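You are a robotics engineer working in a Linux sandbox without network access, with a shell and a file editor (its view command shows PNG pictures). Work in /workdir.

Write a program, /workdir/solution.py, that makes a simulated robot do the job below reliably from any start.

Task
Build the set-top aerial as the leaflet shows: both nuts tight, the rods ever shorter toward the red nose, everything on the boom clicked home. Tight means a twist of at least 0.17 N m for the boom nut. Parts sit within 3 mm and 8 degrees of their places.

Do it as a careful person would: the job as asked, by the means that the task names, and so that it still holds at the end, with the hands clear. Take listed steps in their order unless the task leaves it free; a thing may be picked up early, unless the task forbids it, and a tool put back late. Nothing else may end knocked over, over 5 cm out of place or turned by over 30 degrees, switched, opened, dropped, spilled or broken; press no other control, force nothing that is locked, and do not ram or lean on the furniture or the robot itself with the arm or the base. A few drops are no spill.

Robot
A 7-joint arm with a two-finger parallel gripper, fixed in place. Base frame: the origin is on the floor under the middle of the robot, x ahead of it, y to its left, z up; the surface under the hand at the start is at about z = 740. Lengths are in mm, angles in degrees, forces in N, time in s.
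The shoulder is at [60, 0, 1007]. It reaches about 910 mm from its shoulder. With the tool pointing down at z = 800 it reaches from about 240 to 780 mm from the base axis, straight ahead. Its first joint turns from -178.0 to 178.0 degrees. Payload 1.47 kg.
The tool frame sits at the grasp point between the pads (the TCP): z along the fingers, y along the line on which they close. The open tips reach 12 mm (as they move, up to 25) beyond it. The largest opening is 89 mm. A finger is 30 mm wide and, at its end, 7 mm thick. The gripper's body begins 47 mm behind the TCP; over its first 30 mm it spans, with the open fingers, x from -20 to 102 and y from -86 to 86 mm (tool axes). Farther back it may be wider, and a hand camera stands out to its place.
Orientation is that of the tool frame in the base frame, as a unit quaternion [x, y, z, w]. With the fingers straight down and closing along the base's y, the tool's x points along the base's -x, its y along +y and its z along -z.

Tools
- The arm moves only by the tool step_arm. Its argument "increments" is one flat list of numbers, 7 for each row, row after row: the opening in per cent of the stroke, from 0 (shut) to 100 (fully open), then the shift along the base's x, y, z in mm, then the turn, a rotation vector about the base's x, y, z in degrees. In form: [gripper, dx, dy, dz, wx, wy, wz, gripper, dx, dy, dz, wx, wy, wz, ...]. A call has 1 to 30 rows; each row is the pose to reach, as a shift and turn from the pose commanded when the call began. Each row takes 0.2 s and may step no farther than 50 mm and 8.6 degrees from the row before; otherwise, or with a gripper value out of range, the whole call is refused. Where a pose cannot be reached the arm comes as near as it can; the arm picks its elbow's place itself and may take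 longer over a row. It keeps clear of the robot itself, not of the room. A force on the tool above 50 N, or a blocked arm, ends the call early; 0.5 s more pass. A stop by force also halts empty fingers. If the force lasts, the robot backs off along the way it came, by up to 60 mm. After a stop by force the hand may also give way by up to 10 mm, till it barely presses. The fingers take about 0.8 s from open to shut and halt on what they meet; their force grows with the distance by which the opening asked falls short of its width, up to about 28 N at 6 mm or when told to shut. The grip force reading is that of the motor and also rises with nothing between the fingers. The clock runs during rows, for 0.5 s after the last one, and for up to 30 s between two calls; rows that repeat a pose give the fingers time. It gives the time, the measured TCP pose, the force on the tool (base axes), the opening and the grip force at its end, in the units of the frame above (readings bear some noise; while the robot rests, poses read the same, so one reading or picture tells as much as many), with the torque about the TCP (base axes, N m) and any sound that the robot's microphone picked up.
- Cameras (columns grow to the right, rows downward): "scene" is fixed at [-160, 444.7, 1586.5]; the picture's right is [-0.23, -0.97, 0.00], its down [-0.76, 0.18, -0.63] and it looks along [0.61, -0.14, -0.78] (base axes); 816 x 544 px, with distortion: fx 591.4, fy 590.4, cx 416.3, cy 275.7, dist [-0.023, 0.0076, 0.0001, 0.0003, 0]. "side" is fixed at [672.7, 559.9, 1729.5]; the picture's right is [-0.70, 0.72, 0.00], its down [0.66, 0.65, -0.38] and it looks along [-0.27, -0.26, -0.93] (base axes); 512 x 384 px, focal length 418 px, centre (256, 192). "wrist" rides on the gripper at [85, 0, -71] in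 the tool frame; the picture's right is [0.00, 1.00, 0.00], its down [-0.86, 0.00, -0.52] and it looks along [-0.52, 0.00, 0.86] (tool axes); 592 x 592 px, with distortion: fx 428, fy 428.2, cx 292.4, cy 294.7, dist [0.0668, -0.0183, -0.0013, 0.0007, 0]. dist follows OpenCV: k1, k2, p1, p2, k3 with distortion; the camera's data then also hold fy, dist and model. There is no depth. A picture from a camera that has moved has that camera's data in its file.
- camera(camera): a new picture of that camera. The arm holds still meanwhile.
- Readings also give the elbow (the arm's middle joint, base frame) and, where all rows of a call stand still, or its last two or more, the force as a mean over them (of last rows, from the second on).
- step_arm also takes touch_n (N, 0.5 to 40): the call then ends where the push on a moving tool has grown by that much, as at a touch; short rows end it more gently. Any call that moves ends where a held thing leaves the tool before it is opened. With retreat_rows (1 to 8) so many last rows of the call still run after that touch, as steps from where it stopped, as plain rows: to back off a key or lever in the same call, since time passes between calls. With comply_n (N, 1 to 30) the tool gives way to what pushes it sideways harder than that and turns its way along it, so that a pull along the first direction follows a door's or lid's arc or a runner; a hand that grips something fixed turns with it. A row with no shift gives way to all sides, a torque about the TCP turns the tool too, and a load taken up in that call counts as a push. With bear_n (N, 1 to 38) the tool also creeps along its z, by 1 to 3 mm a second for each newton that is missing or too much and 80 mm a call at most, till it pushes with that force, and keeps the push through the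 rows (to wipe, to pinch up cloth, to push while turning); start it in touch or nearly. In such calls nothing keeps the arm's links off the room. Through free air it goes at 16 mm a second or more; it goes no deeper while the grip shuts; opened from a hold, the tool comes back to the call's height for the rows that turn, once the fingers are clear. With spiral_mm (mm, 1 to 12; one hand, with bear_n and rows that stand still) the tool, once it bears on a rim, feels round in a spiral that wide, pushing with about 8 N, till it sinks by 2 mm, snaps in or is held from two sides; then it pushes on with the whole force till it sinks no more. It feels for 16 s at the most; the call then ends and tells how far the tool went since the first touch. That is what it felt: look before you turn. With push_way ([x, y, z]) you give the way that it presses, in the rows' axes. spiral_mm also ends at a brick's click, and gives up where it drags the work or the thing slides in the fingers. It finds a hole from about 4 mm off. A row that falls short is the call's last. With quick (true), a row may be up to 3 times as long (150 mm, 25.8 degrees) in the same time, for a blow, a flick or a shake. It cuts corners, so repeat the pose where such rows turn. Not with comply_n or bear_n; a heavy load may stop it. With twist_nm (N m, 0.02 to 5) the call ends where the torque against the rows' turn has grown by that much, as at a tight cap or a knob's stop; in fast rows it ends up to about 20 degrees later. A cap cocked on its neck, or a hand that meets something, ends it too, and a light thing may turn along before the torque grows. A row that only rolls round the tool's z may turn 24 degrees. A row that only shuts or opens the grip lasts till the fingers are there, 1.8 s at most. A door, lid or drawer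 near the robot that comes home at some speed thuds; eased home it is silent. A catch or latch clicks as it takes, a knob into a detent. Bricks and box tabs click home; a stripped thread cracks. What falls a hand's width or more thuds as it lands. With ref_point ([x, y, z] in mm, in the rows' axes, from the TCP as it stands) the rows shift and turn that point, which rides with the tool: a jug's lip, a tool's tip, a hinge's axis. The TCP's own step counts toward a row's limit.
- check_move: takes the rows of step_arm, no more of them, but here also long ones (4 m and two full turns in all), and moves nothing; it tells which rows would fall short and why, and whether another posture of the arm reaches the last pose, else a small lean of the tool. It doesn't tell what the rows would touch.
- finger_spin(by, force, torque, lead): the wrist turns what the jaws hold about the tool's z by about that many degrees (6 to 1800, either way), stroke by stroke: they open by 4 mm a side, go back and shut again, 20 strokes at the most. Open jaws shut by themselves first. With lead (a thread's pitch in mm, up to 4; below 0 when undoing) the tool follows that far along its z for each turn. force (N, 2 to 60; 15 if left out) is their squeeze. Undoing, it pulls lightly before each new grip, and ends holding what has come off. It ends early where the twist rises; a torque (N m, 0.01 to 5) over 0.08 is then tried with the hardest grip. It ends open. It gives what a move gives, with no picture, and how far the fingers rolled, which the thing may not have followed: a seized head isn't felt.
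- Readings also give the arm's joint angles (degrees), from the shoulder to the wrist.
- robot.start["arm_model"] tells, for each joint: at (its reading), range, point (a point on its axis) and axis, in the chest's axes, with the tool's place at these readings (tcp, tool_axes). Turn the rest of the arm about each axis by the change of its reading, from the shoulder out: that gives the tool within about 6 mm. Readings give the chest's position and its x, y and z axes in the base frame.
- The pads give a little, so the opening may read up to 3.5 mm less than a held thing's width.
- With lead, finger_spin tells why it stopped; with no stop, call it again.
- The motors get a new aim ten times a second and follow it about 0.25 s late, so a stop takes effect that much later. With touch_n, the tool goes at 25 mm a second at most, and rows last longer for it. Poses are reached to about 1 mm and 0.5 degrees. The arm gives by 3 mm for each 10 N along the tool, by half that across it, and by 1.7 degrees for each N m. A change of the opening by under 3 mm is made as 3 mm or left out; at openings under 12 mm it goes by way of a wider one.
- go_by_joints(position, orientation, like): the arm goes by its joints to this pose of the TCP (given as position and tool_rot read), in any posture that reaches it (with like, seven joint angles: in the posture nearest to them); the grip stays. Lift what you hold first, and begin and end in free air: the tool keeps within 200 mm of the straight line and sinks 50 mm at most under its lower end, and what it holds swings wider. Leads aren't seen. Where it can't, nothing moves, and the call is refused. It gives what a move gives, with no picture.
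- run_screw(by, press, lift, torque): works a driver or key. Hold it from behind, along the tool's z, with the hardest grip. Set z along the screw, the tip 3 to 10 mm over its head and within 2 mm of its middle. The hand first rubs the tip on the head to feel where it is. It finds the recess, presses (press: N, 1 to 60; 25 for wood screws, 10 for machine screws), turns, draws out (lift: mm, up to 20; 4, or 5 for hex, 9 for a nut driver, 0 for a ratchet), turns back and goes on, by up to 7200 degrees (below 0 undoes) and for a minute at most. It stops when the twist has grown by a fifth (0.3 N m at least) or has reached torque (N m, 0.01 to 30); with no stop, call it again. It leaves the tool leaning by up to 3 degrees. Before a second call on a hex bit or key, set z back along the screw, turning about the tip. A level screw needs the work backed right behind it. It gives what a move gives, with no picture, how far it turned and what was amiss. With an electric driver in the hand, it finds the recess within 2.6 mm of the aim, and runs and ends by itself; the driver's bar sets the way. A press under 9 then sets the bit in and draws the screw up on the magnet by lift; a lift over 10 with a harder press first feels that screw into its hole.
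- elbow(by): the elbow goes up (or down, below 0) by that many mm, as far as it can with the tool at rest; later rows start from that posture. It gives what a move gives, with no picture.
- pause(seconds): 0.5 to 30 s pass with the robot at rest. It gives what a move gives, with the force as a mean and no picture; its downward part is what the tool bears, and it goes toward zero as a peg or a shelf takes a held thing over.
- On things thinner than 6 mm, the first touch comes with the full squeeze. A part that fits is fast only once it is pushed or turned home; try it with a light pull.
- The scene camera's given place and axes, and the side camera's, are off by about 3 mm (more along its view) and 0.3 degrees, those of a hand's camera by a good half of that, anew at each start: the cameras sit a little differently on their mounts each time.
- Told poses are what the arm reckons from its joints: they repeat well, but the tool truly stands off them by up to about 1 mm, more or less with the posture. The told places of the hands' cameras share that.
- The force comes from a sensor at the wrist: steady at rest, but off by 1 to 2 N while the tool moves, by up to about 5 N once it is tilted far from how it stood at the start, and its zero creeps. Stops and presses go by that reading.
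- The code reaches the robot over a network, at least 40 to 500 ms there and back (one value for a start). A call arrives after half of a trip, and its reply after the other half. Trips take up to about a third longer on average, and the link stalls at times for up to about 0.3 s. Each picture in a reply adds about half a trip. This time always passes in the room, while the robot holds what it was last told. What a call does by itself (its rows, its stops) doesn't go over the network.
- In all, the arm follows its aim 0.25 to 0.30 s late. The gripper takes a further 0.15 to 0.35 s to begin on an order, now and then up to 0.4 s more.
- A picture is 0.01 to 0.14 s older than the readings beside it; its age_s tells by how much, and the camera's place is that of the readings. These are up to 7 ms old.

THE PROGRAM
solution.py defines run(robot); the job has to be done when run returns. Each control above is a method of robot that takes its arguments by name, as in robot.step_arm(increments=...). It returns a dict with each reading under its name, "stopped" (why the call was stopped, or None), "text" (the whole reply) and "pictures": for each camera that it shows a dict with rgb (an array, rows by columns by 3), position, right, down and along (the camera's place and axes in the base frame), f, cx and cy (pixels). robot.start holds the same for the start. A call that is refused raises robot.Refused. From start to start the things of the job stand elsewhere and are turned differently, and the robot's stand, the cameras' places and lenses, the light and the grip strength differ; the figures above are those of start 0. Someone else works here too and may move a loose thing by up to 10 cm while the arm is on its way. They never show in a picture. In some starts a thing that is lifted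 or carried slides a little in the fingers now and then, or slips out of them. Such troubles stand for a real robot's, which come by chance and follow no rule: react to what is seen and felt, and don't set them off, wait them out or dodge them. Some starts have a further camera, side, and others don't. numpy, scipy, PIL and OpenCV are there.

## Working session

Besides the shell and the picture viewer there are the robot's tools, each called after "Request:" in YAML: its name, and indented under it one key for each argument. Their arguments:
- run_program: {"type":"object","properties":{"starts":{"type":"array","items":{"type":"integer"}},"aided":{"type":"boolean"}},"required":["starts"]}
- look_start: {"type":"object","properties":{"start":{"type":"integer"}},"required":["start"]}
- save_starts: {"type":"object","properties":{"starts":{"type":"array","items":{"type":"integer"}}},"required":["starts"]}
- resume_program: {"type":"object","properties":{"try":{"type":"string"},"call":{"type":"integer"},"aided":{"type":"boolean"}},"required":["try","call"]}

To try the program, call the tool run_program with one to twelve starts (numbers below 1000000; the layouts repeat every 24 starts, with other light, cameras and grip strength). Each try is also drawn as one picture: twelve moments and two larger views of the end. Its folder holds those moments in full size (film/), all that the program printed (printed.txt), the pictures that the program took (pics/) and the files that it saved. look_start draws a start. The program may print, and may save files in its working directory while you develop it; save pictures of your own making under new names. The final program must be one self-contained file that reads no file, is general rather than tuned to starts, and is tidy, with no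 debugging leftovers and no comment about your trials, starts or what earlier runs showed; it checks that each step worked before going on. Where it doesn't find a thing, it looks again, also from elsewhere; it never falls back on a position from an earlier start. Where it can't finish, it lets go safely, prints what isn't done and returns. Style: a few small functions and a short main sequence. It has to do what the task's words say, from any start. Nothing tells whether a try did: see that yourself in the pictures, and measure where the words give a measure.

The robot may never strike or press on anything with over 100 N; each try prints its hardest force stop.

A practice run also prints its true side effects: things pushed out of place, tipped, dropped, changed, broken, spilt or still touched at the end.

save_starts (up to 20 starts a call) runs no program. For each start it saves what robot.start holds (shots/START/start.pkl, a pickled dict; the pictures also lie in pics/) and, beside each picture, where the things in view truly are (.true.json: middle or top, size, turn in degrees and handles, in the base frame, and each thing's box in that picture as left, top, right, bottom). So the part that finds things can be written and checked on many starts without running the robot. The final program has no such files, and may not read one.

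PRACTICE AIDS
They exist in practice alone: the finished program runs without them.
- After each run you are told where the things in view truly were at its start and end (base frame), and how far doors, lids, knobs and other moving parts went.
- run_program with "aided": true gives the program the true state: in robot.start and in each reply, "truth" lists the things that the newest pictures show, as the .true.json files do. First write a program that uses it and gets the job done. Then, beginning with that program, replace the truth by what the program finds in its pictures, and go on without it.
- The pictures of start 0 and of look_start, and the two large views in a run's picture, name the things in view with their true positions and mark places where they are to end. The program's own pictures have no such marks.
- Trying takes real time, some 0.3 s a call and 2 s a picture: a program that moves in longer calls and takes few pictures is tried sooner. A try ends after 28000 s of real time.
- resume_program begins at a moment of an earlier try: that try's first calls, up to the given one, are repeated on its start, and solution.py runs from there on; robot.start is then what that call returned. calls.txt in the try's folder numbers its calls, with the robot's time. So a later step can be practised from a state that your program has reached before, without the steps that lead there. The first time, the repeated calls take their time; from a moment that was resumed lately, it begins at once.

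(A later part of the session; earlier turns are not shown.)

```bash
cd /workdir && cat src/i_handle.py; cat t42.py; cat dev.py
```

```text
# ---------------------------------------------------------------- taking and moving parts

class Handler:
    """Takes parts, sets them down and finds them again."""

    def __init__(self, robot):
        self.arm = Arm(robot)
        self.scene = Scene(self.arm)
        self.grip = self.hold = self.origin = self.last_grasp = None

    def locate(self, name):
        """The loose parts of this name, after a new look at whatever is in doubt."""
        scene = self.scene
        if any(part.mounted and part.doubted for part in scene.parts):
            scene.find_aerial()
        if sought := [part for part in scene.parts if part.doubted or (part.name == name and part.pose is None)]:
            scene.search(sought)
        if not (found := [part for part in scene.known() if part.name == name and not part.mounted]):
            raise GiveUp(f"the {name} is nowhere to be seen")
        return found

    def way_out(self, part, grip, pose, loaded):
        straight = shift(Z * 5) @ pose @ grip.tool if loaded else hovering(pose @ grip.tool)
        return Room(self.scene, part).way_out(grip, pose, loaded) or [straight, straight]

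    def grasp(self, part, grip):
        """Looks at a part from close by and shuts the fingers on it."""
        arm, scene = self.arm, self.scene
        hover, aside = self.way_out(part, grip, part.pose, False)
        arm.opening, self.last_grasp = opening(grip.gap), part.pose @ grip.tool
        arm.travel(aside, scene.ceiling)
        try:
            arm.follow(hover, pace=15, touch_n=6)
            if not scene.hidden(part, part.pose, hover):
                scene.inspect(part, hover[:3, 3] + (HOVER + 20) * hover[:3, 2])
            tool = part.pose @ grip.tool
            arm.follow(tool @ shift(0, 0, 20 - HOVER), pace=12, touch_n=5)
            touched = arm.move(tool, pace=4, touch_n=4)
            if norm(arm.pose[:3, 3] - tool[:3, 3]) > (2 if touched else 3.5):
                NOTE("met", (arm.pose - tool)[:3, 3].round(1), arm.force, arm.reading["stopped"])
                raise Setback("the fingers met something")
            arm.fingers(0)
            NOTE("gripped", part.name, arm.gap, grip.width, (arm.pose - tool)[:3, 3].round(1))
            if not -4 < arm.gap - grip.width < 3:
                raise Setback("the fingers missed it")
        except Setback:
            part.doubted = True
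            arm.fingers(grip.gap)
            arm.move(hover, aside, pace=20)
            raise
        miss = carry(inv(arm.pose), tool[:3, 3]) * (1, 0, 1)
        self.grip, self.hold, self.origin = grip, shift(miss) @ inv(grip.tool), part.pose
        scene.in_hand, arm.load = part, carry(self.hold, part.shape.sparse)

    def take(self, part, grip):
        """Grasps a part and lifts it clear of what is round it."""
        self.grasp(part, grip)
        near, aside = self.way_out(part, grip, part.pose, True)
        self.arm.follow(near, pace=15)
        self.arm.follow(aside, pace=15, touch_n=7)
        if self.arm.move(shift(Z * 25) @ aside, pace=5, touch_n=6):
            raise Setback("it did not come away freely")

    def let_go(self, gap):
        arm, part = self.arm, self.scene.in_hand
        part.pose = arm.pose @ self.hold
        arm.fingers(gap)
        self.scene.in_hand, arm.load = None, np.zeros((0, 3))

    def trail(self, tool):
        """Draws a bar that has swung down in the fingers over the board, so that it comes level again."""
        arm, height = self.arm, self.arm.pose[2, 3] - tool[2, 3]
        heavy_side = unit(tool[:3, 0] * (1, 1, 0)) * np.sign(carry(self.hold, self.scene.in_hand.shape.middle)[0])
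        arc = [shift(height * (heavy_side * (1 - np.sin(t)) + Z * np.cos(t))) @ tool
               for t in np.radians(range(0, 90, 8))]
        NOTE("trail", height)
        arm.move(shift(Z * 15) @ arm.pose, shift(Z * 15) @ arc[0], *arc, pace=5, touch_n=12)

    def set_down(self, pose):
        """Lowers the held part till it touches, and draws the hand away."""
        arm, scene, part = self.arm, self.scene, self.scene.in_hand
        grip = self.grip._replace(tool=inv(self.hold))
        tool, (near, aside) = pose @ grip.tool, self.way_out(part, grip, pose, True)
        arm.travel((arm.overhead(aside, scene.relief) or [aside])[0], scene.relief)
        self.check_hold()
        lowest = shift(Z * -3) @ dropped(part.shape, pose, [TABLE]) @ grip.tool
        touched = arm.move(aside, near, pace=5, touch_n=4) or arm.move(lowest, pace=3, touch_n=4)
        NOTE("set down", part.name, (arm.pose - tool)[:3, 3].round(1), arm.reading["stopped"])
        self.check_hold()
        unsure = angle(pose[:3, 2], Z) > 3 or arm.pose[2, 3] > tool[2, 3] + 3
        if arm.pose[2, 3] > tool[2, 3] + 10 and np.abs(arm.load).max() > 60:
            self.trail(tool)
        if not touched or arm.pose[2, 3] > tool[2, 3] + 20:
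            scene.fixtures = np.r_[scene.fixtures, carry(pose, part.shape.cloud) + Z * 5]
            raise Setback("it does not rest on the board there")
        self.let_go(grip.gap)
        flat = scene.laid_flat(part.name, part.pose)
        part.doubted = unsure or flat is None
        arm.follow(*self.way_out(part, grip, part.pose, False), pace=10)
        part.pose, part.flat = (part.pose if flat is None else flat), flat is not None

    def rearrange(self, part, seats, to_come=()):
        """Moves a part to where it is easier to take, and rights it if it can; tells whether it did."""
        boom = self.scene.named("boom")[0]
        if part is not boom and not boom.mounted:
            to_come = [*to_come, carry(self.scene.board.rack, boom.shape.cloud)]
        if not (plan := Room(self.scene, part).rearrangement(seats, Room(self.scene, part, to_come))):
            NOTE("no way", part.name, WHERE(self.scene, part))
            return False
        grip, pose = plan
        NOTE("rearrange", part.name, WHERE(self.scene, part), ">", round(angle(pose[:3, 2], Z)), "lean", round(angle((part.pose @ grip.tool)[:3, 2], -Z)), round(angle((pose @ grip.tool)[:3, 2], -Z)), grip[1:3], grip.tool[:3, 3].round(), carry(inv(self.scene.board.pose), pose[:3, 3]).round())
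        self.take(part, grip)
        self.set_down(pose)
        return True

    def shove(self, part):
        """Pushes a part that can't be taken into the open with a finger; tells whether there was a way to."""
        arm = self.arm
        if not (plan := Room(self.scene, part).shove()):
            return False
        grip, slide = plan
        start, (hover, aside) = part.pose @ grip.tool, self.way_out(part, grip, part.pose, False)
        NOTE("shove", part.name, WHERE(self.scene, part), "lean", round(angle(start[:3, 2], -Z)), grip.gap, carry(turn(Z, 45), slide).round())
        arm.opening, self.last_grasp = opening(grip.gap), start
        arm.travel(aside, self.scene.ceiling)
        part.doubted = True
        if arm.move(hover, start, pace=5, touch_n=4):
            self.scene.failed_grasps.append(start)
        else:
            arm.move(shift(slide + unit(slide) * RUN_UP) @ start, pace=4, touch_n=5)
            NOTE("shoved", arm.reading["stopped"])
            part.pose = shift((arm.pose - start)[:3, 3] * (1, 1, 0) - unit(slide) * RUN_UP) @ part.pose
            arm.move(start, pace=10)
        arm.follow(hover, aside, pace=15)
        return True

    def holds(self):
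        return self.arm.gap > self.grip.width - 5

    def check_hold(self):
        if not self.holds():
            raise Setback("it slipped out of the fingers")

    def free_hand(self):
        """After a setback: puts down the part that is still held, or notes where it fell."""
        arm, scene, part = self.arm, self.scene, self.scene.in_hand
        for trial in range(4):
            if scene.in_hand and not arm.rows([arm.pose] * 4) and self.holds():
                attitude = shift(-self.origin[:3, 3]) @ self.origin
                others = Room(scene, part).resting_poses(self.grip, attitude, 8, INLAND)
                with contextlib.suppress(Setback):
                    self.set_down(next(others, self.origin) if trial else self.origin)
        if scene.in_hand:
            if self.holds():
                arm.move(shift(Z * (TABLE - arm.aim[2, 3])) @ arm.aim, pace=4, touch_n=4)
            else:
                print(f"The {part.name} has dropped out of the fingers.")
            self.let_go(self.grip.gap)
            part.pose, part.doubted = dropped(part.shape, part.pose, [scene.board.top]), True


from t30 import *
import time
def scene(f,k):
    st=pickle.load(open(f'/workdir/shots/{k%24}/start.pkl','rb')); S=Scene(Arm(type('R',(),{'start':st})))
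    d=pickle.load(open(f,'rb')); S.board=Board.__new__(Board); S.board.__dict__.update(d['board']); S.fixtures=d['fixtures']
    for p,(n,pose,flat,m) in zip(S.parts,d['parts']): p.pose,p.flat,p.mounted=pose,flat,m
    return S
if __name__=='__main__':
    S=scene('v/s263.pkl',263); rod=S.named('rod 140')[0]; R=Room(S,rod); pose=rod.pose
    print(len(R.grips))
    ok=[g for g in R.grips if R.hand_room(g,pose)]; print('room',len(ok))
    for g in ok[:40]:
        print(g.tool[:3,3].round(),g.width,g.gap,round(g.cost,1),'lean',round(angle((pose@g.tool)[:3,2],-Z)),round(R.hand_room(g,pose),1),bool(R.way_out(g,pose,False)),bool(R.way_out(g,pose,True)))
    for o in S.known([rod]):
        d=rod.shape.distances(carry(inv(pose),o.cloud)).min()
        if d<15: print(o.name,d.round(1))
    print([ (len(a),dip) for a,dip in better_attitudes(rod,pose)], len(R.slides()))
import glob,os,sys,time,json
for _f in sorted(glob.glob('/workdir/src/[a-y]_*.py')): exec(compile(open(_f).read(),_f,'exec'))
_log=open('log.txt','w')
def log(*a):
    print(*a,file=_log,flush=True)
def say(arm,tag):
    r=arm.reading
    t=[l for l in r['text'].split('\n') if not l.startswith(('chest','elbow','joint','tool_rot','position','clock','force:','wrist_t','finger_'))]
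    log(tag,r['position'],'F',r['force'],'T',r['wrist_torque'],'gap',r['finger_gap'],r['finger_force'],' | '.join(t),[k for k in r if k not in ('stopped','text','clock','position','tool_rot','force','wrist_torque','finger_gap','finger_force','joint angles','elbow','chest position','chest axes','pictures','truth')])
import pickle
_B=[None]; _T=time.time()
def NOTE(*a):
    b=_B[0]
    log(f"[{b.arm.reading['clock'] if b else 0:.0f}|{_N[0]}]",*a)
_N=[0]; VERB=[0]
def _count(robot):
    class R:
        start=robot.start; Refused=robot.Refused
        def __getattr__(s,k):
            f=getattr(robot,k)
            def g(**kw):
                _N[0]+=1; r=f(**kw)
                if r.get('heard') or VERB[0]: log(f"  <{_N[0]} {k}>",r.get('heard',''),r.get('position'),r.get('mean force',r.get('force')),r.get('wrist_torque'),r.get('finger_gap'),r.get('stopped') or '')
                return r
            return g
    return R()
def WHERE(S,p):
    if p.pose is None: return 'NONE'
    q=carry(inv(S.board.pose),p.place); return f"u{q[0]:.0f} v{q[1]:.0f} z{q[2]-S.board.top:.0f} tilt{angle(p.pose[:3,2],Z):.0f}"
def HOOK(b):
    _B[0]=b; S=b.scene
    if S.board is None: return
    log('he',S.mounting[:3,3].round(2),turn_between(np.eye(4),S.mounting).round(2),'top',S.board.top,S.board.half,len(S.fixtures))
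    pickle.dump(dict(parts=[(p.name,p.pose,p.flat) for p in S.parts],board=S.board.__dict__,fixtures=S.fixtures,mounting=S.mounting,tone=S.tone),open('scene.pkl','wb'))
_detect=Scene.detect
def _det(S,parts,views):
    state=[(p.name,p.pose,p.flat,p.mounted) for p in S.parts]; _detect(S,parts,views)
    if len(parts)<6 and len(views)<7:
        pickle.dump(dict(parts=state,sought=[S.parts.index(p) for p in parts],calls=[getattr(v,'call',0) for v in views]),open(f'det{_N[0]}.pkl','wb'))
Scene.detect=_det
_pic=Arm.picture
def _picture(a):
    v=_pic(a); v.call=_N[0]; return v
Arm.picture=_picture
_run=run
def run(robot):
    try: _run(_count(robot))
    except Exception:
        import traceback; log(traceback.format_exc())
    log('real',time.time()-_T)
```

View /workdir/runs/061_start266/film.png

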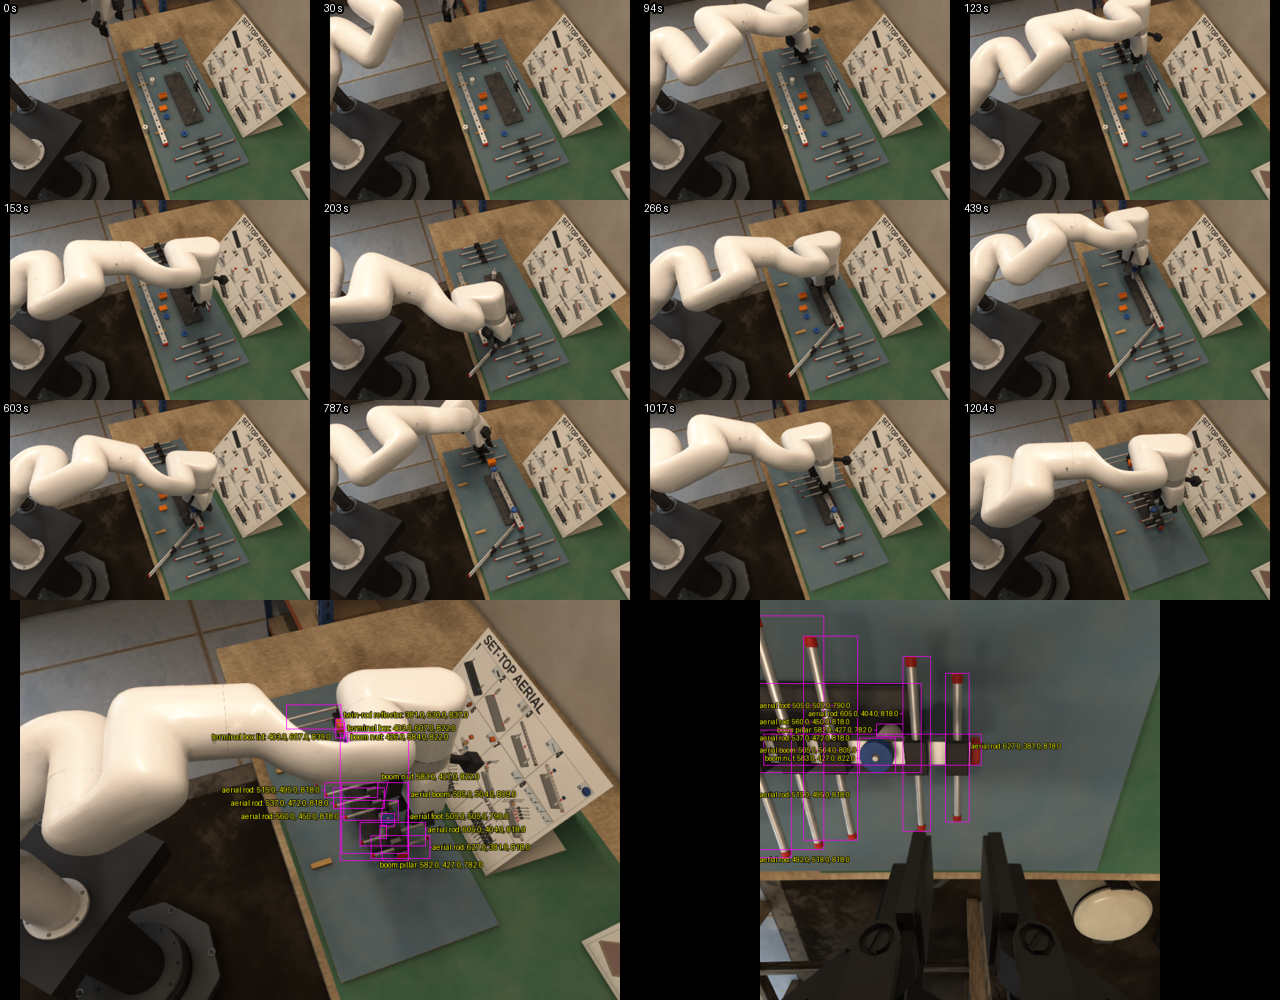

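```bash
cd /workdir && ls runs/061_start266 runs/061_start266/film; ls runs/061_start266/pics | tail -8; tail -5 runs/061_start266/calls.txt | cut -c1-250; grep -c finger_spin runs/061_start2*/calls.txt; grep finger_spin runs/061_start266/calls.txt | cut -c1-300
```

```text
runs/061_start266:
calls.txt
film
film.png
pics
printed.txt
solution.py

runs/061_start266/film:
00_0s.png
01_30s.png
02_94s.png
03_123s.png
04_153s.png
05_203s.png
06_266s.png
07_439s.png
08_603s.png
09_787s.png
10_1017s.png
11_1204s.png
512_wrist.json
512_wrist.png
516_wrist.json
516_wrist.png
525_wrist.json
525_wrist.png
540_wrist.json
540_wrist.png
491 1198.7 s step_arm
492 1200.5 s step_arm
493 1202.1 s step_arm
494 1202.3 s camera
495 1203.7 s step_arm
runs/061_start264/calls.txt:6
runs/061_start265/calls.txt:6
runs/061_start266/calls.txt:6
runs/061_start267/calls.txt:6
runs/061_start268/calls.txt:6
runs/061_start269/calls.txt:6
runs/061_start270/calls.txt:6
runs/061_start271/calls.txt:6
runs/061_start272/calls.txt:6
runs/061_start273/calls.txt:6
runs/061_start274/calls.txt:6
runs/061_start275/calls.txt:6
145 374.8 s finger_spin
147 439.4 s finger_spin
149 477.7 s finger_spin
180 603.0 s finger_spin
182 667.4 s finger_spin
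184 702.9 s finger_spin
```

```bash
cd /workdir && python3 -c "
from PIL import Image
fs=['04_153s','05_203s','06_266s','11_1204s']
ims=[Image.open(f'runs/061_start266/film/{f}.png').convert('RGB') for f in fs]
w,h=ims[0].size
o=Image.new('RGB',(2*w,2*h))
for i,m in enumerate(ims): o.paste(m,((i%2)*w,(i//2)*h))
o.save('v/p266.png'); print(o.size)
"; sed -n 40,110p runs/061_start266/calls.txt | awk '{printf "%s:%s:%s ", $1,$2,$4}'; echo; cat t29.py; cat pm.py
```

```text
(1280, 800)
40:119.8:step_arm 41:120.8:step_arm 42:123.0:step_arm 43:123.2:camera 44:125.1:step_arm 45:129.9:step_arm 46:131.9:step_arm 47:133.7:step_arm 48:135.3:step_arm 49:135.5:camera 50:137.7:step_arm 51:140.2:step_arm 52:141.2:step_arm 53:141.4:camera 54:143.2:step_arm 55:145.0:step_arm 56:146.8:step_arm 57:147.8:step_arm 58:149.6:step_arm 59:150.7:step_arm 60:153.5:step_arm 61:153.7:camera 62:155.7:step_arm 63:156.6:step_arm 64:161.4:step_arm 65:163.4:step_arm 66:164.9:step_arm 67:166.5:step_arm 68:166.8:camera 69:180.7:step_arm 70:183.9:step_arm 71:185.0:elbow 72:185.9:step_arm 73:186.2:camera 74:187.9:step_arm 75:189.7:step_arm 76:191.7:step_arm 77:192.7:step_arm 78:194.6:step_arm 79:195.8:step_arm 80:198.8:step_arm 81:201.6:step_arm 82:203.1:step_arm 83:205.1:step_arm 84:206.7:step_arm 85:211.6:step_arm 86:215.4:step_arm 87:216.7:elbow 88:217.9:step_arm 89:218.1:camera 90:219.8:step_arm 91:221.7:step_arm 92:223.4:step_arm 93:224.4:step_arm 94:226.8:step_arm 95:228.6:step_arm 96:229.8:step_arm 97:231.2:step_arm 98:234.5:step_arm 99:236.1:step_arm 100:237.9:step_arm 101:239.4:step_arm 102:244.1:step_arm 103:245.8:step_arm 104:247.1:step_arm 105:247.3:camera 106:249.0:step_arm 107:250.8:step_arm 108:252.6:step_arm 109:253.6:step_arm 110:255.4:step_arm 
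import glob,json,sys
NOTE=HOOK=lambda *a:None
for f in sorted(glob.glob('/workdir/src/[a-y]_*.py')): exec(compile(open(f).read(),f,'exec'))
np.set_printoptions(suppress=True,precision=2)
from pm import picmap
m=picmap(glob.glob('/workdir/runs/'+sys.argv[1])[0])
for c in [c for c in sorted(m) if int(sys.argv[2])<=c<=int(sys.argv[3])]:
    j=json.load(open(m[c].replace('.png','.json'))); 
    C=np.eye(4); C[:3]=np.transpose([j['right'],j['down'],j['along'],j['position']])
    t=C@inv(CAMERA); print(c,t[:3,3],t[:3,2],round(heading(t[:3,0]),1))
import sys,glob,re
from PIL import Image, ImageDraw
import numpy as np
def picmap(run):
    calls=[int(l.split()[0]) for l in open(run+'/calls.txt') if l.strip().endswith('camera')]
    pics=[f for f in sorted(glob.glob(run+'/pics/*wrist.png'),key=lambda f:int(f.split('/')[-1].split('_')[0]))]
    pics=pics[1:]
    return dict(zip(calls[len(calls)-len(pics):],pics))
if __name__=='__main__':
    run=glob.glob(f'/workdir/runs/{sys.argv[1]}*')[0]; m=picmap(run); cs=[int(a) for a in sys.argv[2:]]
    size=592 if len(cs)<=3 else 480 if len(cs)<=6 else 380; cols=min(len(cs),3 if len(cs)<=6 else 4)
    W=Image.new('RGB',(size*cols,size*((len(cs)+cols-1)//cols)))
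    for i,c in enumerate(cs):
        c=min(m,key=lambda k:abs(k-c)); a=Image.open(m[c]).convert('RGB').resize((size,size),Image.LANCZOS)
        a=Image.fromarray((255*(np.array(a)/255.)**0.7).astype('uint8')); ImageDraw.Draw(a).text((3,3),str(c),fill=(255,255,0)); W.paste(a,(i%cols*size,i//cols*size))
    W.save('/workdir/v/p.png')
```

View /workdir/v/p266.png

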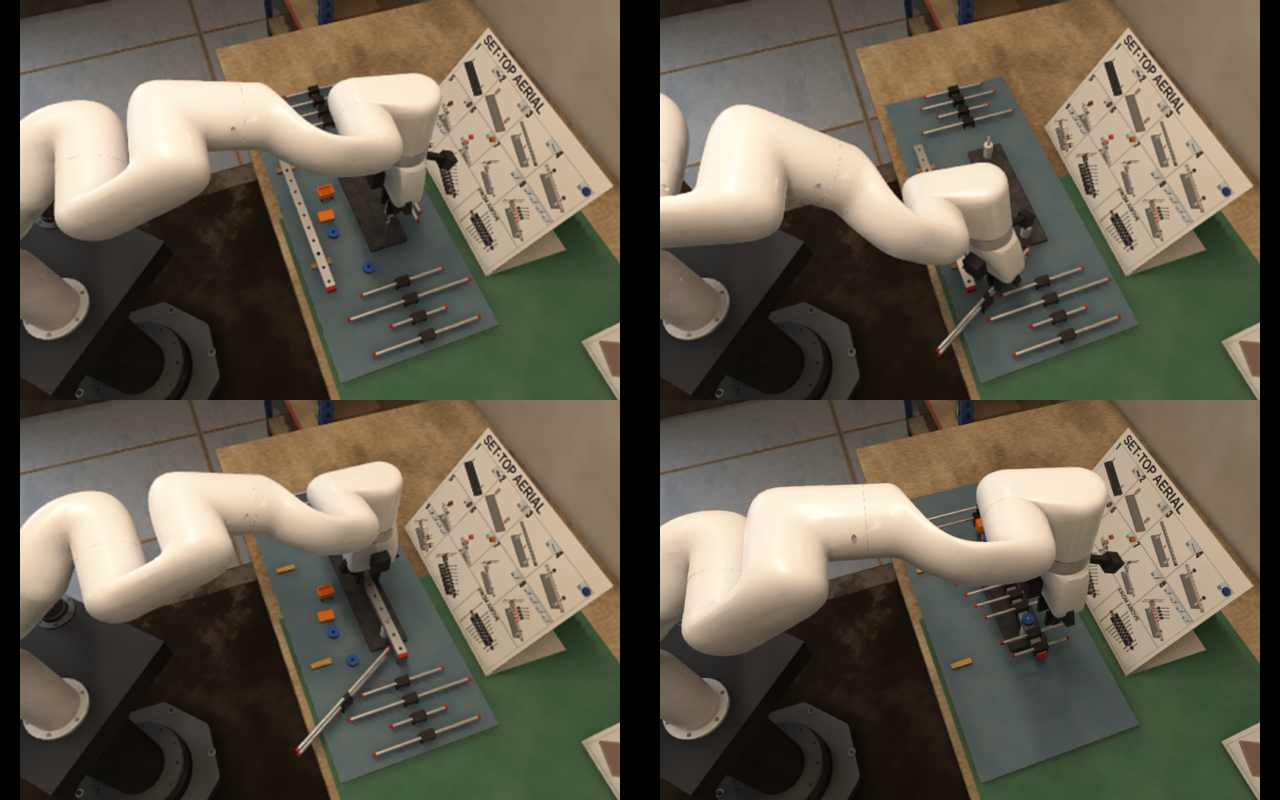

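```bash
cd /workdir && cat t41.py; tail -3 runs/060_start263/calls.txt; grep -n camera runs/060_start263/calls.txt | tail -22 | tr '\n' ' '; ls runs/060_start263/pics | tail; cat src/g_world.py
```

```text
from t30 import *
import t30, time
from pm import picmap
S,views=first_views('060_start263',263)
t30.NOTE=lambda *a:None
S.calibrate_on_foot(views); S.detect(S.parts,views); S.calibrate(views,(4,3,2,*FINE[1:]))
S.foot.pose = S.foot.pose @ turn(Z, 180 * (S.foot.pose[:3, 0] @ S.board.pose[:3, 0] < 0))
for st in STEPS:
    if st.name=='rod 140': break
    p=next(p for p in S.named(st.name) if not p.mounted); p.pose=S.seats(st)[0]; p.mounted=True; p.flat=True
m=picmap('/workdir/runs/060_start263')
vs=[load(m[c]) for c in (440,443,447,449,452,456,458)]
for v in vs: v.pose=v.told@S.mounting; S.tone=v.balance(S.tone)
t30.NOTE=print
rod=S.named('rod 140')[0]; rod.pose=None; S.detect([rod],vs[:3]); S.detect([rod],vs[-3:])
print(rod.pose, carry(inv(S.board.pose),carry(rod.pose,[(0,-70,BAR_HEIGHT),(0,70,BAR_HEIGHT)])))
pickle.dump(dict(parts=[(p.name,p.pose,p.flat,p.mounted) for p in S.parts],board=S.board.__dict__,fixtures=S.fixtures),open('v/s263.pkl','wb'))
707 2144.1 s camera
708 2149.2 s step_arm
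709 2149.6 s camera
636:636 1879.2 s camera 638:638 1897.9 s camera 643:643 1909.7 s camera 647:647 1917.8 s camera 649:649 1935.7 s camera 654:654 1949.0 s camera 658:658 1957.0 s camera 660:660 1975.3 s camera 665:665 1988.7 s camera 669:669 1996.8 s camera 671:671 2014.9 s camera 676:676 2027.9 s camera 680:680 2036.3 s camera 682:682 2053.6 s camera 687:687 2066.7 s camera 691:691 2074.7 s camera 693:693 2093.1 s camera 698:698 2106.3 s camera 702:702 2114.7 s camera 704:704 2133.7 s camera 707:707 2144.1 s camera 709:709 2149.6 s camera 754_wrist.json
754_wrist.png
758_wrist.json
758_wrist.png
760_wrist.json
760_wrist.png
763_wrist.json
763_wrist.png
765_wrist.json
765_wrist.png
# ---------------------------------------------------------------- what is known of the scene

ROUGH = (8, 8, 8, 15, 15, 20)
ON_FLOOR = (4, 4, 0.05, 0.01, 0.01, 6)
ON_SEAT = (2, 2, 3, 1, 3, 3)
FINE = (3, 2, 1.5, 1.5)
CLOSE = (12, 8, 5, 3, 2.5, 2, 2)
GOOD_FIT, TIPPED, LEANING = 0.25, 0.85, 0.7
LOW_CARRY = 44


class Part:
    def __init__(self, name):
        self.name, self.shape, self.has_bar = name, SHAPES[name], name in (*RODS, "reflector")
        self.pose, self.flat, self.mounted = None, False, name == "foot"
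        self.doubted = self.cluttered = False

    @property
    def place(self):
        return carry(self.pose, self.shape.core)

    @property
    def cloud(self):
        return carry(self.pose, self.shape.cloud)

    def covers(self, point, margin):
        return self.shape.distances(carry(inv(self.pose), [point])).min() < margin

    def hides(self, points, eye, grow):
        back = inv(self.pose)
        return self.shape.hides(carry(back, points), carry(back, eye), grow)


class Scene:
    """The parts and the board, measured with the hand camera."""

    def __init__(self, arm):
        self.arm, self.board, self.tone, self.in_hand = arm, None, None, None
        self.mounting, self.fixtures, self.failed_grasps = np.eye(4), np.zeros((0, 3)), []
        self.parts = [Part(name) for name in ("foot", "boom", "reflector", *RODS, "box", "lid",
                                              "nut", "nut", "pillar", "pillar")]
        self.foot = self.parts[0]

    def named(self, name):
        return [part for part in self.parts if part.name == name]

    def known(self, but=()):
        return [part for part in self.parts if part.pose is not None and part not in (*but, self.in_hand)]

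    def seats(self, step):
        """The poses that a step's part may have when mounted."""
        yaws = range(0, 360, {"boom": 360, "pillar": 15, "nut": 15}.get(step.name, 180))
        return [self.foot.pose @ shift(step.seat) @ turn(Z, yaw) for yaw in yaws]

    def is_seated(self, step, pose):
        """Whether a part at this pose is on its seat, or at least in its guide."""
        return any(norm((pose - seat)[:2, 3]) < 4 and -4 < (pose - seat)[2, 3] < step.entry + 2
                   and norm(turn_between(seat, pose)) < 12 for seat in self.seats(step))

    def to_do(self):
        return [step for step in STEPS
                if not any(part.mounted and self.is_seated(step, part.pose) for part in self.named(step.name))]

    def near(self, point, but):
        """The known parts that might hide something at a point."""
        return [part for part in self.known(but) if part.covers(point, 70)]

    def hidden(self, part, pose, tool):
        """Whether other parts hide most of a part at this pose from the camera of a tool."""
        points, eye = carry(pose, part.shape.cloud[::3]), (tool @ CAMERA)[:3, 3]
        points = points[np.linalg.norm(points - tool[:3, 3], axis=1) < 130]
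        hides = np.zeros(len(points), bool)
        for other in self.near(carry(pose, part.shape.core), [part]):
            hides |= other.hides(points, eye, 1)
        return hides.mean() > 0.6

    def clutter(self, view, point):
        """The area, in square mm, that unknown things take up on the board round a point."""
        area = self.board.area(-6, 2).reshape(-1, 3)
        area = area[np.linalg.norm((area - point)[:, :2], axis=1) < 42]
        for part in self.known():
            area = area[~part.hides(area, view.eye, 4)]
        amounts = [colour_at([view], colour, area) for colour in ("metal", "black", "red", "orange", "blue")]
        return 4 * int((np.nan_to_num(amounts).max(0) > 0.6).sum()) if len(area) else 0

    def candidates(self, name, views, last):
        """Roughly fitted poses of a part that the views or its last poses suggest, the best first."""
        shape, tried = SHAPES[name], []
        for guess in guesses(name, views, self.board, self.known()) + last:
            place = carry(guess, shape.core)
            screens = [part for part in self.near(place, [self.foot]) if part.mounted]
            tried.append(fit(shape, guess, closest(views, place, 3, screens), ROUGH, (10, 6, 4, 2.5), screens))
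        tried.sort(key=lambda pair: -pair[1] * (LEANING if self.laid_flat(name, pair[0]) is None else 1))
        return [pose for pose, _ in tried]

    def identify(self, part, last, candidates, views):
        """Gives a part the best fitting of its last poses, its seats and some candidates; or no pose."""
        shape = part.shape
        steps = [step for step in STEPS if step.name == part.name
                 and any(other.name == step.base and other.mounted for other in self.known())
                 and not any(other.name == step.name and self.is_seated(step, other.pose) for other in self.known())]
        seats = [shift(Z * 3) @ self.seats(step)[0] for step in steps]
        seats = [fit(shape, seat, closest(views, seat[:3, 3], 5), ON_SEAT, (8, 5), self.near(seat[:3, 3], ()))[0]
                 for seat in seats]
        free = [pose for pose in last + candidates
                if not any(other.covers(carry(pose, shape.core), 2) for other in self.known([self.foot]))]
        fits = [result for result in (self.measure(part, pose, views) for pose in seats + free[:7])
                if self.can_lie(shape, result[0]) or any(alike(result[0], pose, 3, 8) for pose in last)
                or any(self.is_seated(step, result[0]) for step in steps)]
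        pose, score, flat = max(fits, key=lambda result: result[1], default=(None, 0, False))
        part.pose, part.flat = (pose if score > GOOD_FIT else None), flat
        NOTE("detect", part.name, round(score, 2), flat, WHERE(self, part))

    def detect(self, parts, views):
        """Looks for parts anywhere in the views; those that aren't found are left without a pose."""
        last = {part: [] if part.pose is None else [part.pose] for part in parts}
        for part in parts:
            part.pose, part.doubted = None, False
        for name, alikes in itertools.groupby(sorted(parts, key=self.parts.index), lambda part: part.name):
            alikes = list(alikes)
            candidates = self.candidates(name, views, [pose for part in alikes for pose in last[part]])
            for part in alikes:
                self.identify(part, last[part], candidates, views)

    def can_lie(self, shape, pose):
        """Whether a part at this pose rests on something, and is not inside it; a pin may be in a hole."""
        points = carry(pose, shape.cloud[np.abs(shape.cloud[:, :2]).max(1) > 2.5])
        heights = points[:, 2] - self.board.floor(points, 8)
        gap = min([np.where(self.board.inland(points) < 0, np.abs(heights), heights).min(),
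                   *(part.shape.distances(carry(inv(part.pose), points)).min() for part in self.known())])
        return -3.7 < gap < BATTEN + 3 and self.board.before_leaflet(points.mean(0)[None]) > -8

    def is_propped(self, part, pose):
        """Whether a part at this pose touches another, or a batten."""
        points = np.concatenate([self.fixtures, *(other.cloud for other in self.known([part]))])
        return part.shape.distances(carry(inv(pose), points[points[:, 2] > self.board.top + 2])).min(initial=9) < 3

    def floors(self, name):
        return self.board.top + np.array([0, -BOARD_THICKNESS, *[BATTEN] * (name == "boom")])

    def laid_flat(self, name, pose):
        """The pose laid flat on a floor, if it nearly lies so; else None."""
        flat, corners = settled(SHAPES[name], pose, self.floors(name)), SHAPES[name].corners
        return flat if np.abs(carry(flat, corners) - carry(pose, corners))[:, 2].max() < 4.5 else None

    def flat_guesses(self, name, pose):
        """How a part that seems to have this pose may lie flat."""
        if name == "boom":
            return [settled(SHAPES[name], guess, [floor]) for floor in self.floors(name) for guess in boom_rolls(pose)]
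        return [flat for flat in [self.laid_flat(name, pose)] if flat is not None]

    def measure(self, part, guess, views):
        """Fits a part in several views; gives its pose, the score and whether it lies flat."""
        shape, place, is_boom = part.shape, carry(guess, part.shape.core), part.name == "boom"
        others = self.near(place, [part])
        views = closest(views, place, 5, others)

        def best(starts, slack):
            fits = [fit(shape, start, views, slack, (6, 4, *FINE)[not is_boom:], others) for start in starts]
            return max(((pose, score * (0.5 + holes_seen(pose, views) if is_boom and is_upright(pose) else 1))
                        for pose, score in fits), key=lambda result: result[1], default=(None, 0))

        pose, score = best(boom_rolls(guess) if is_boom else [guess], ROUGH)
        score *= LEANING / 2 if is_boom and not self.is_propped(part, pose) else LEANING
        flat, flat_score = best(self.flat_guesses(part.name, pose), ON_FLOOR)
        if flat_score > score:
            return flat, flat_score * (1 if is_upright(flat) else TIPPED), True
        grounded = dropped(shape, pose, self.floors(part.name))
        return (grounded if abs(grounded[2, 3] - pose[2, 3]) < 3.5 else pose), score, False

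    def calibrate(self, views, reaches):
        """Finds how the camera sits on the hand, by making all views agree on the parts."""
        parts = self.known()
        slack = np.concatenate([(3, 3, 3, 0.3, 0.3, 0.3), *[ON_FLOOR if part.flat else ROUGH for part in parts],
                                *[(0.3, 0.3, 0.3, 0.08, 0.08, 0.08)] * len(views)])
        state, first = np.zeros(len(slack)), 6 + 6 * len(parts)
        state[:6] = *self.mounting[:3, 3], *turn_between(np.eye(4), self.mounting)
        for view in views:
            view.pose = view.told @ self.mounting
        for reach in reaches:
            normal, pull = np.diag(slack ** -2.0), -state / slack ** 2
            for (i, part), (j, view) in itertools.product(enumerate(parts), enumerate(views)):
                if match := match_edges(view, part.shape, part.pose, reach, self.near(part.place, [part])):
                    points, normals, offsets, sure, _ = match
                    eye = -pixel_slopes(view, points, normals, view.eye)
                    slopes = np.c_[eye[:, :3] @ view.pose[:3, :3], eye[:, 3:] @ view.pose[:3, :3],
                                   pixel_slopes(view, points, normals, part.place), eye]
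                    index = np.r_[0:6, 6 + 6 * i:12 + 6 * i, first + 6 * j:first + 6 * j + 6]
                    weighted = slopes.T * sure / (1 + (offsets / (reach / 2)) ** 2) ** 2 / 2
                    normal[np.ix_(index, index)] += weighted @ slopes
                    pull[index] += weighted @ offsets
            step = np.linalg.solve(normal, pull)
            state += step
            self.mounting = shift(state[:3]) @ turn(state[3:6])
            for part, move in zip(parts, step[6:first].reshape(-1, 6)):
                part.pose = nudge(part.pose, move, part.place)
            for view, stray in zip(views, state[first:].reshape(-1, 6)):
                view.pose = nudge(view.told @ self.mounting, stray, view.told[:3, 3])

    def calibrate_on_foot(self, views):
        """A first calibration, so that the heights seen can be trusted: the foot rests on the board."""
        foot = self.foot
        for guess in foot_guesses("foot", views, self.board, ()):
            foot.pose, foot.flat = fit(foot.shape, guess, views, ON_FLOOR, (12, 8, 6))[0], True
            self.calibrate(views, (10, 8, 6, 4, *FINE))
            NOTE("he", self.mounting[:3, 3].round(2), turn_between(np.eye(4), self.mounting).round(2))

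    @property
    def ceiling(self):
        """The height above which the hand can go anywhere."""
        tops = [carry(part.pose, part.shape.corners)[:, 2].max() for part in self.known()]
        return max(tops + [self.board.top + STUD_TOP]) + 15

    def relief(self, points):
        """The height that a carried point keeps: low over the board, and in gentle slopes over taller things."""
        low = self.board.top + LOW_CARRY
        tall = np.concatenate([carry(part.pose, part.shape.sparse) for part in self.known()]) + Z * 14
        tall = tall[tall[:, 2] > low]
        slopes = tall[:, 2] - 1.2 * np.maximum(cdist(points[:, :2], tall[:, :2]) - 25, 0)
        return np.maximum(slopes.max(1, initial=low), self.board.leaflet(points))

    def look(self):
        view = self.arm.picture()
        view.pose = view.told @ self.mounting
        self.tone = view.balance(self.tone)
        return view

    def look_at(self, point, distance, bearings, most=3):
        views, self.arm.opening = [], 100
        for pose in lookouts(self.arm, point, distance, bearings)[:most]:
            self.arm.travel(pose, self.ceiling + 20)
            views.append(self.look())
        return views

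    def sweep(self, distance, bearings):
        """Views of the whole board and what is round it."""
        return [view for k, x in enumerate((-0.78, 0, 0.78)) for view in self.look_at(
            carry(self.board.pose, (x * self.board.half[0], 0, self.board.top)), distance, bearings[::(-1) ** k])]

    def strayed(self, views, but):
        """Measures anew the loose parts that the views show; gives those that have left their places."""
        for part in self.known(but):
            if not part.mounted and sum(view.shows(part.place[None], 25)[0] for view in views) > 1:
                pose, score, flat = self.measure(part, part.pose, views)
                if score < 1.5 * GOOD_FIT:
                    NOTE("strayed", part.name, round(score, 2))
                    yield part
                else:
                    part.pose, part.flat = pose, flat

    def foot_shifted(self, views):
        """Whether the views show the foot's place without the foot in it."""
        foot = self.foot
        if foot.pose is None:
            return False
        views = [view for view in views if view.shows(carry(foot.pose, foot.shape.corners)).mean() > 0.4]
        return len(views) > 1 and fit(foot.shape, foot.pose, views, ON_FLOOR, FINE, self.known([foot]))[1] < GOOD_FIT

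    def search(self, parts):
        """Looks for parts round their last places, and then everywhere from new sides."""
        places = [part.place for part in parts if part.pose is not None]
        views = [view for place in distinct([(0, place) for place in places], 60)
                 for view in self.look_at(place, 330, (-50, -310, -180, -100, -260))]
        if self.foot_shifted(views):
            self.find_aerial()
        parts = [*parts, *self.strayed(views, parts)]
        for distance, bearings in ((400, (-45, -315)), (340, (-110, -250)), (460, (-25, -180, -335)), (0, ())):
            if views:
                self.detect(parts, views)
            if not (parts := [part for part in parts if part.pose is None]) or not bearings:
                return
            views += self.sweep(distance, bearings)

    def find_aerial(self):
        """Looks for the foot where it has been shifted to; what is mounted goes with it."""
        foot = self.foot
        views = self.look_at(foot.place, 400, (-50, -310, -180, -100, -260))
        tried = [foot.pose, *foot_guesses("foot", views, self.board, ())]
        pose, score = max((fit(foot.shape, guess, views, (15, 15, *ON_FLOOR[2:]), (24, 16, *CLOSE)) for guess in tried),
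                          key=lambda result: result[1])
        NOTE("aerial", round(score, 2), (pose - foot.pose)[:3, 3].round(1))
        if score > GOOD_FIT:
            self.move(foot, pose @ turn(Z, 180 * (pose[:3, 0] @ foot.pose[:3, 0] < 0)))
        for part in self.parts:
            part.doubted &= not part.mounted

    def move(self, part, pose):
        """Notes a part's new pose; the rest of the aerial goes with a mounted part."""
        change = pose @ inv(part.pose)
        for other in self.known():
            if other is part or (part.mounted and other.mounted):
                other.pose = change @ other.pose

    def sight(self, part, view, slack):
        """Fits a part, with what is mounted on it, to one close view; it has to show near its place."""
        shape, group = part.shape, [part]
        for other in self.known([part]):
            if part.mounted and other.mounted and other.pose[2, 3] > part.pose[2, 3]:
                shape = shape.joined(other.shape, carry(inv(part.pose), other.pose[:3, 3]))
                group.append(other)
        others = self.near(part.place, group) + [other for other in self.parts if other is self.in_hand]
        pose, score = fit(shape, part.pose, [view], slack, CLOSE, others)
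        NOTE("sight", part.name, round(score, 2), (carry(pose, part.shape.core) - part.place).round(2), turn_between(part.pose, pose).round(2))
        if score < GOOD_FIT or norm(carry(pose, part.shape.core) - part.place) > 6:
            part.doubted = True
            raise Setback(f"the {part.name} is not where it should be")
        return pose

    def refresh(self, part, view):
        self.move(part, self.sight(part, view, ON_FLOOR if part.flat else (3, 3, 0.7, 2, 2, 3)))

    def inspect(self, part, point):
        """Measures a part before it is taken at a point; anything unknown there first calls for a look round."""
        view = self.look()
        self.refresh(part, view)
        NOTE("clutter", self.clutter(view, point))
        if not part.cluttered and self.clutter(view, point) > 120:
            part.cluttered = True
            raise Setback("something lies in the way")

    def measure_hold(self, hold, view):
        """Where the held part is in the tool's frame; it may have slid in the fingers."""
        tool, shape = view.tool, self.in_hand.shape
        firm, slid = (fit(shape, tool @ hold, [view], slack, reaches, axes=tool) for slack, reaches in (
            ((1.5, 1, 0.3, 0.1, 0.3, 0.1), CLOSE), ((6, 1, 6, 0.3, 12, 0.3), (24, 16, *CLOSE))))
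        apart = np.abs(carry(firm[0], shape.corners) - carry(slid[0], shape.corners)).max()
        pose, score = slid if apart > 2.5 and slid[1] > firm[1] + 0.1 else firm
        NOTE("hold", self.in_hand.name, "slid" if pose is slid[0] else "firm", *((round(r[1], 2), (inv(tool) @ r[0] - hold)[:3, 3].round(2), turn_between(hold, inv(tool) @ r[0]).round(1)) for r in (firm, slid)))
        if score < GOOD_FIT:
            raise Setback("it does not sit in the fingers as it should")
        self.in_hand.pose = pose
        return inv(tool) @ pose

    def find_board(self, height):
        """Finds the board from the first picture and a look round from a height above it."""
        arm, shoulder, start = self.arm, self.arm.kinematics.shoulder, self.arm.robot.start
        views, place = [View(start["pictures"]["wrist"], Shape(finger_solids(start["finger_gap"])))], arm.pose[:3, 3]
        self.tone = views[0].board_tone()
        if self.tone is not None:
            views[0].balance(self.tone)
            with contextlib.suppress(Setback):
                place = Board(views, TABLE).pose[:3, 3]
        out = (place - shoulder) * (1, 1, 0)
        place = at_level(shoulder + unit(out) * np.clip(norm(out), 350, 520), TABLE + height)
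        poses = [shift(place) @ down(arm.bearing(place) + bearing) for bearing in (-60, -180, -300)]
        with contextlib.suppress(Setback):
            arm.call("go_by_joints", position=place.tolist(), like=arm.kinematics.solve(poses[0]).tolist(),
                     orientation=Rotation.from_matrix(poses[0][:3, :3]).as_quat().tolist())
        for pose in poses:
            arm.travel(pose, TABLE + 200)
            views.append(arm.picture())
        tones = [tone for view in views if (tone := view.board_tone()) is not None]
        if not tones:
            raise Setback("the board is not in sight")
        self.tone = np.median(tones, 0)
        for view in views:
            view.balance(self.tone)
        self.board = Board(views, TABLE + BOARD_THICKNESS)
        return views

    def feel_board(self, views):
        """Touches a spot within reach where the views show the bare board, to learn its height."""
        arm, patch = self.arm, np.concatenate([radius * np.array(circle(X, Y, 16)) for radius in (8, 20, 32, 44)])
        spots = sorted(Room(self, None).spots, key=lambda spot: -min(agreed(views, "board", spot + patch).min(), 0.6))
        poses = [shift(spot + Z * tip_reach(20)) @ down(arm.bearing(spot) - 180) for spot in spots]
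        for pose in [pose for pose in poses if arm.reaches(pose) and arm.reaches(arm.raised(pose, self.ceiling))][:3]:
            above, arm.opening = arm.raised(pose, self.ceiling), opening(20)
            arm.travel(above, self.ceiling)
            if not arm.move(shift(Z * 12) @ pose, pace=5, touch_n=4):
                arm.move(shift(Z * -12) @ pose, pace=2, touch_n=3)
            rise = arm.pose[2, 3] - pose[2, 3]
            NOTE("board", rise)
            arm.follow(above)
            if abs(rise) < 4:
                self.board.top += rise
                for part in self.known():
                    part.pose = shift(Z * rise) @ part.pose
                return

    def survey(self, height):
        """Finds the board and the parts, and calibrates the camera on them."""
        views = self.find_board(height)
        for _ in range(2):
            middle = self.board.pose[:3, 3]
            views += self.sweep(380, (-305, -55))
            self.board = Board(views, self.board.top)
            if norm(self.board.pose[:3, 3] - middle) < 50:
                break
        self.fixtures = self.board.fixtures()
        self.calibrate_on_foot(views)
        self.detect(self.parts, views)
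        self.feel_board(views)
        self.calibrate(views, (4, 3, 2, *FINE[1:]))
        self.detect([part for part in self.parts if not part.flat], views)
        self.search([part for part in self.parts if part.pose is None or not (part.flat and is_upright(part.pose))])
        if self.foot.pose is None:
            raise Setback("the foot is nowhere to be seen")
        self.foot.pose = self.foot.pose @ turn(Z, 180 * (self.foot.pose[:3, 0] @ self.board.pose[:3, 0] < 0))
```

```bash
cd /workdir && python3 pm.py 060_start263 440 443 447 449 452 456; cat src/b_parts.py | head -150
```

```text
# ---------------------------------------------------------------- the kit and the hand
# A part's frame has its origin at the middle of its underside, z up and y along its rod or long
# side; the boom's and the foot's x points toward the nose.

def saddle(top):
    legs = [("black", (0, side * 12.2, 5.35), (17.6, 3.25, 10.7), None) for side in (1, -1)]
    pin = ("black", (0, 0, 7.2), (4, 4, 7), 2)
    return [("black", (0, 0, (10.7 + top) / 2), (17.6, 27.6, top - 10.7), None), *legs, pin]


def bar(length, height, root=13.8):
    end = length / 2 - 5.5
    return [solid for side in (1, -1) for solid in (
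        ("metal", (0, side * (root + end) / 2, height), (6.8, end - root, 6.8), 1),
        ("red", (0, side * (end + 2.75), height), (6.8, 5.5, 6.8), 1))]


STUDS = (-111, 111)
SEATS = {"reflector": -175, "box": -143, "rod 260": -81, "rod 240": -49, "rod 220": -17,
         "rod 200": 15, "rod 180": 47, "rod 160": 79, "rod 140": 143, "rod 120": 175}
RODS = {f"rod {length}": length for length in range(260, 100, -20)}
EITHER_WAY_UP = ("pillar", "boom")
PLATE_TOP, STUD_TOP, PILLAR_TOP, BOOM_TOP, BAR_HEIGHT = 14, 83, 40, 14, 17.7
SHAPES = {
    "foot": Shape([("iron", (0, 0, PLATE_TOP / 2), (276, 83, PLATE_TOP), None)]
                  + [("metal", (x, 0, (PLATE_TOP + STUD_TOP) / 2), (5.8, 5.8, STUD_TOP - PLATE_TOP), 2)
                     for x in STUDS], bevel=2.3),
    "pillar": Shape([("metal", (0, 0, 20), (20.2, 20.2, PILLAR_TOP), 2)], [(Z * PILLAR_TOP, 6.3, 1)]),
    "boom": Shape([("metal", (-2, 0, 7), (376, 20, BOOM_TOP), None), ("red", (190, 0, 7), (8, 20, BOOM_TOP), None)],
                  [(X * x + Z * z, 6.85 if x in STUDS else 5.05, way)
                   for x in (*STUDS, *SEATS.values()) for z, way in ((BOOM_TOP, 1), (0, -1))]),
    "nut": Shape([("blue", (0, 0, 8.35), (25, 25, 8.7), 2), ("blue", (0, 0, 2), (12, 12, 4), 2)], [(Z * 12.7, 6, 1)]),
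    "box": Shape([("orange", (0, 0, 24.65), (23.6, 33.6, 16.1), None)] + saddle(16.6)),
    "lid": Shape([("orange", (0, 0, 10.1), (24, 34, 7), None), ("orange", (0, 0, 3.3), (18, 28, 6.6), None)]),
    "reflector": Shape(saddle(30) + bar(270, 22.6) + bar(270, 57.6, 6.75)
                       + [("black", (0, 0, 46.1), (5.6, 13.5, 32.2), None)]),
    **{name: Shape(saddle(24.5) + bar(length, BAR_HEIGHT)) for name, length in RODS.items()},
}

Step = collections.namedtuple("Step", "name base seat entry")
Step.__doc__ = "A part, what it goes on, its place on the foot, and how far above that it meets its guide."
BOOM_SEAT = PLATE_TOP + PILLAR_TOP
NUT_SEAT, SADDLE_SEAT = BOOM_SEAT + BOOM_TOP, BOOM_SEAT + BOOM_TOP - 10.7
STEPS = [
    *(Step("pillar", "foot", (x, 0, PLATE_TOP), STUD_TOP - PLATE_TOP) for x in STUDS),
    Step("boom", "foot", (0, 0, BOOM_SEAT), STUD_TOP - BOOM_SEAT),
    *(Step("nut", "boom", (x, 0, NUT_SEAT), STUD_TOP - NUT_SEAT) for x in STUDS),
    Step("box", "boom", (SEATS["box"], 0, SADDLE_SEAT), 10.7),
    Step("lid", "box", (SEATS["box"], 0, SADDLE_SEAT + 26.1), 6.6),
    *(Step(name, "boom", (SEATS[name], 0, SADDLE_SEAT), 10.7) for name in ("reflector", *RODS)),
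]

CAMERA = np.eye(4)
CAMERA[:3] = np.transpose([[0, 1, 0], [-0.8565, 0, -0.5161], [-0.5161, 0, 0.8565], [85, 0, -71]])


def tip_reach(gap):
    """How far the finger tips stand out beyond the tool's origin at this opening."""
    return np.sqrt(55 ** 2 - (gap / 2 - 9) ** 2) - 29.8


def finger_solids(gap):
    half, tip = gap / 2, tip_reach(gap)
    return [("hand", (0, side * (half + out), tip - back), size, None) for side in (1, -1)
            for out, back, size in ((3.5, 20.5, (31, 7, 41)), (10.75, 24.25, (18, 7.5, 33.5)),
                                    (16, 48, (28, 22, 14)), (26, 63, (28, 48, 18)))]


@functools.cache
def hand_shape(gap):
    return Shape(finger_solids(gap) + [
        ("hand", (5, 0, -66), (54, 104, 38), None), ("hand", (0, 0, -120), (80, 104, 70), None),
        ("hand", (-44.5, 0, -104.5), (25, 36, 37), None), ("hand", (92, 0, -86), (36, 32, 36), None),
        ("hand", (58, 0, -112), (44, 30, 26), None), ("hand", (0, 0, -225), (90, 90, 140), 2)])
```

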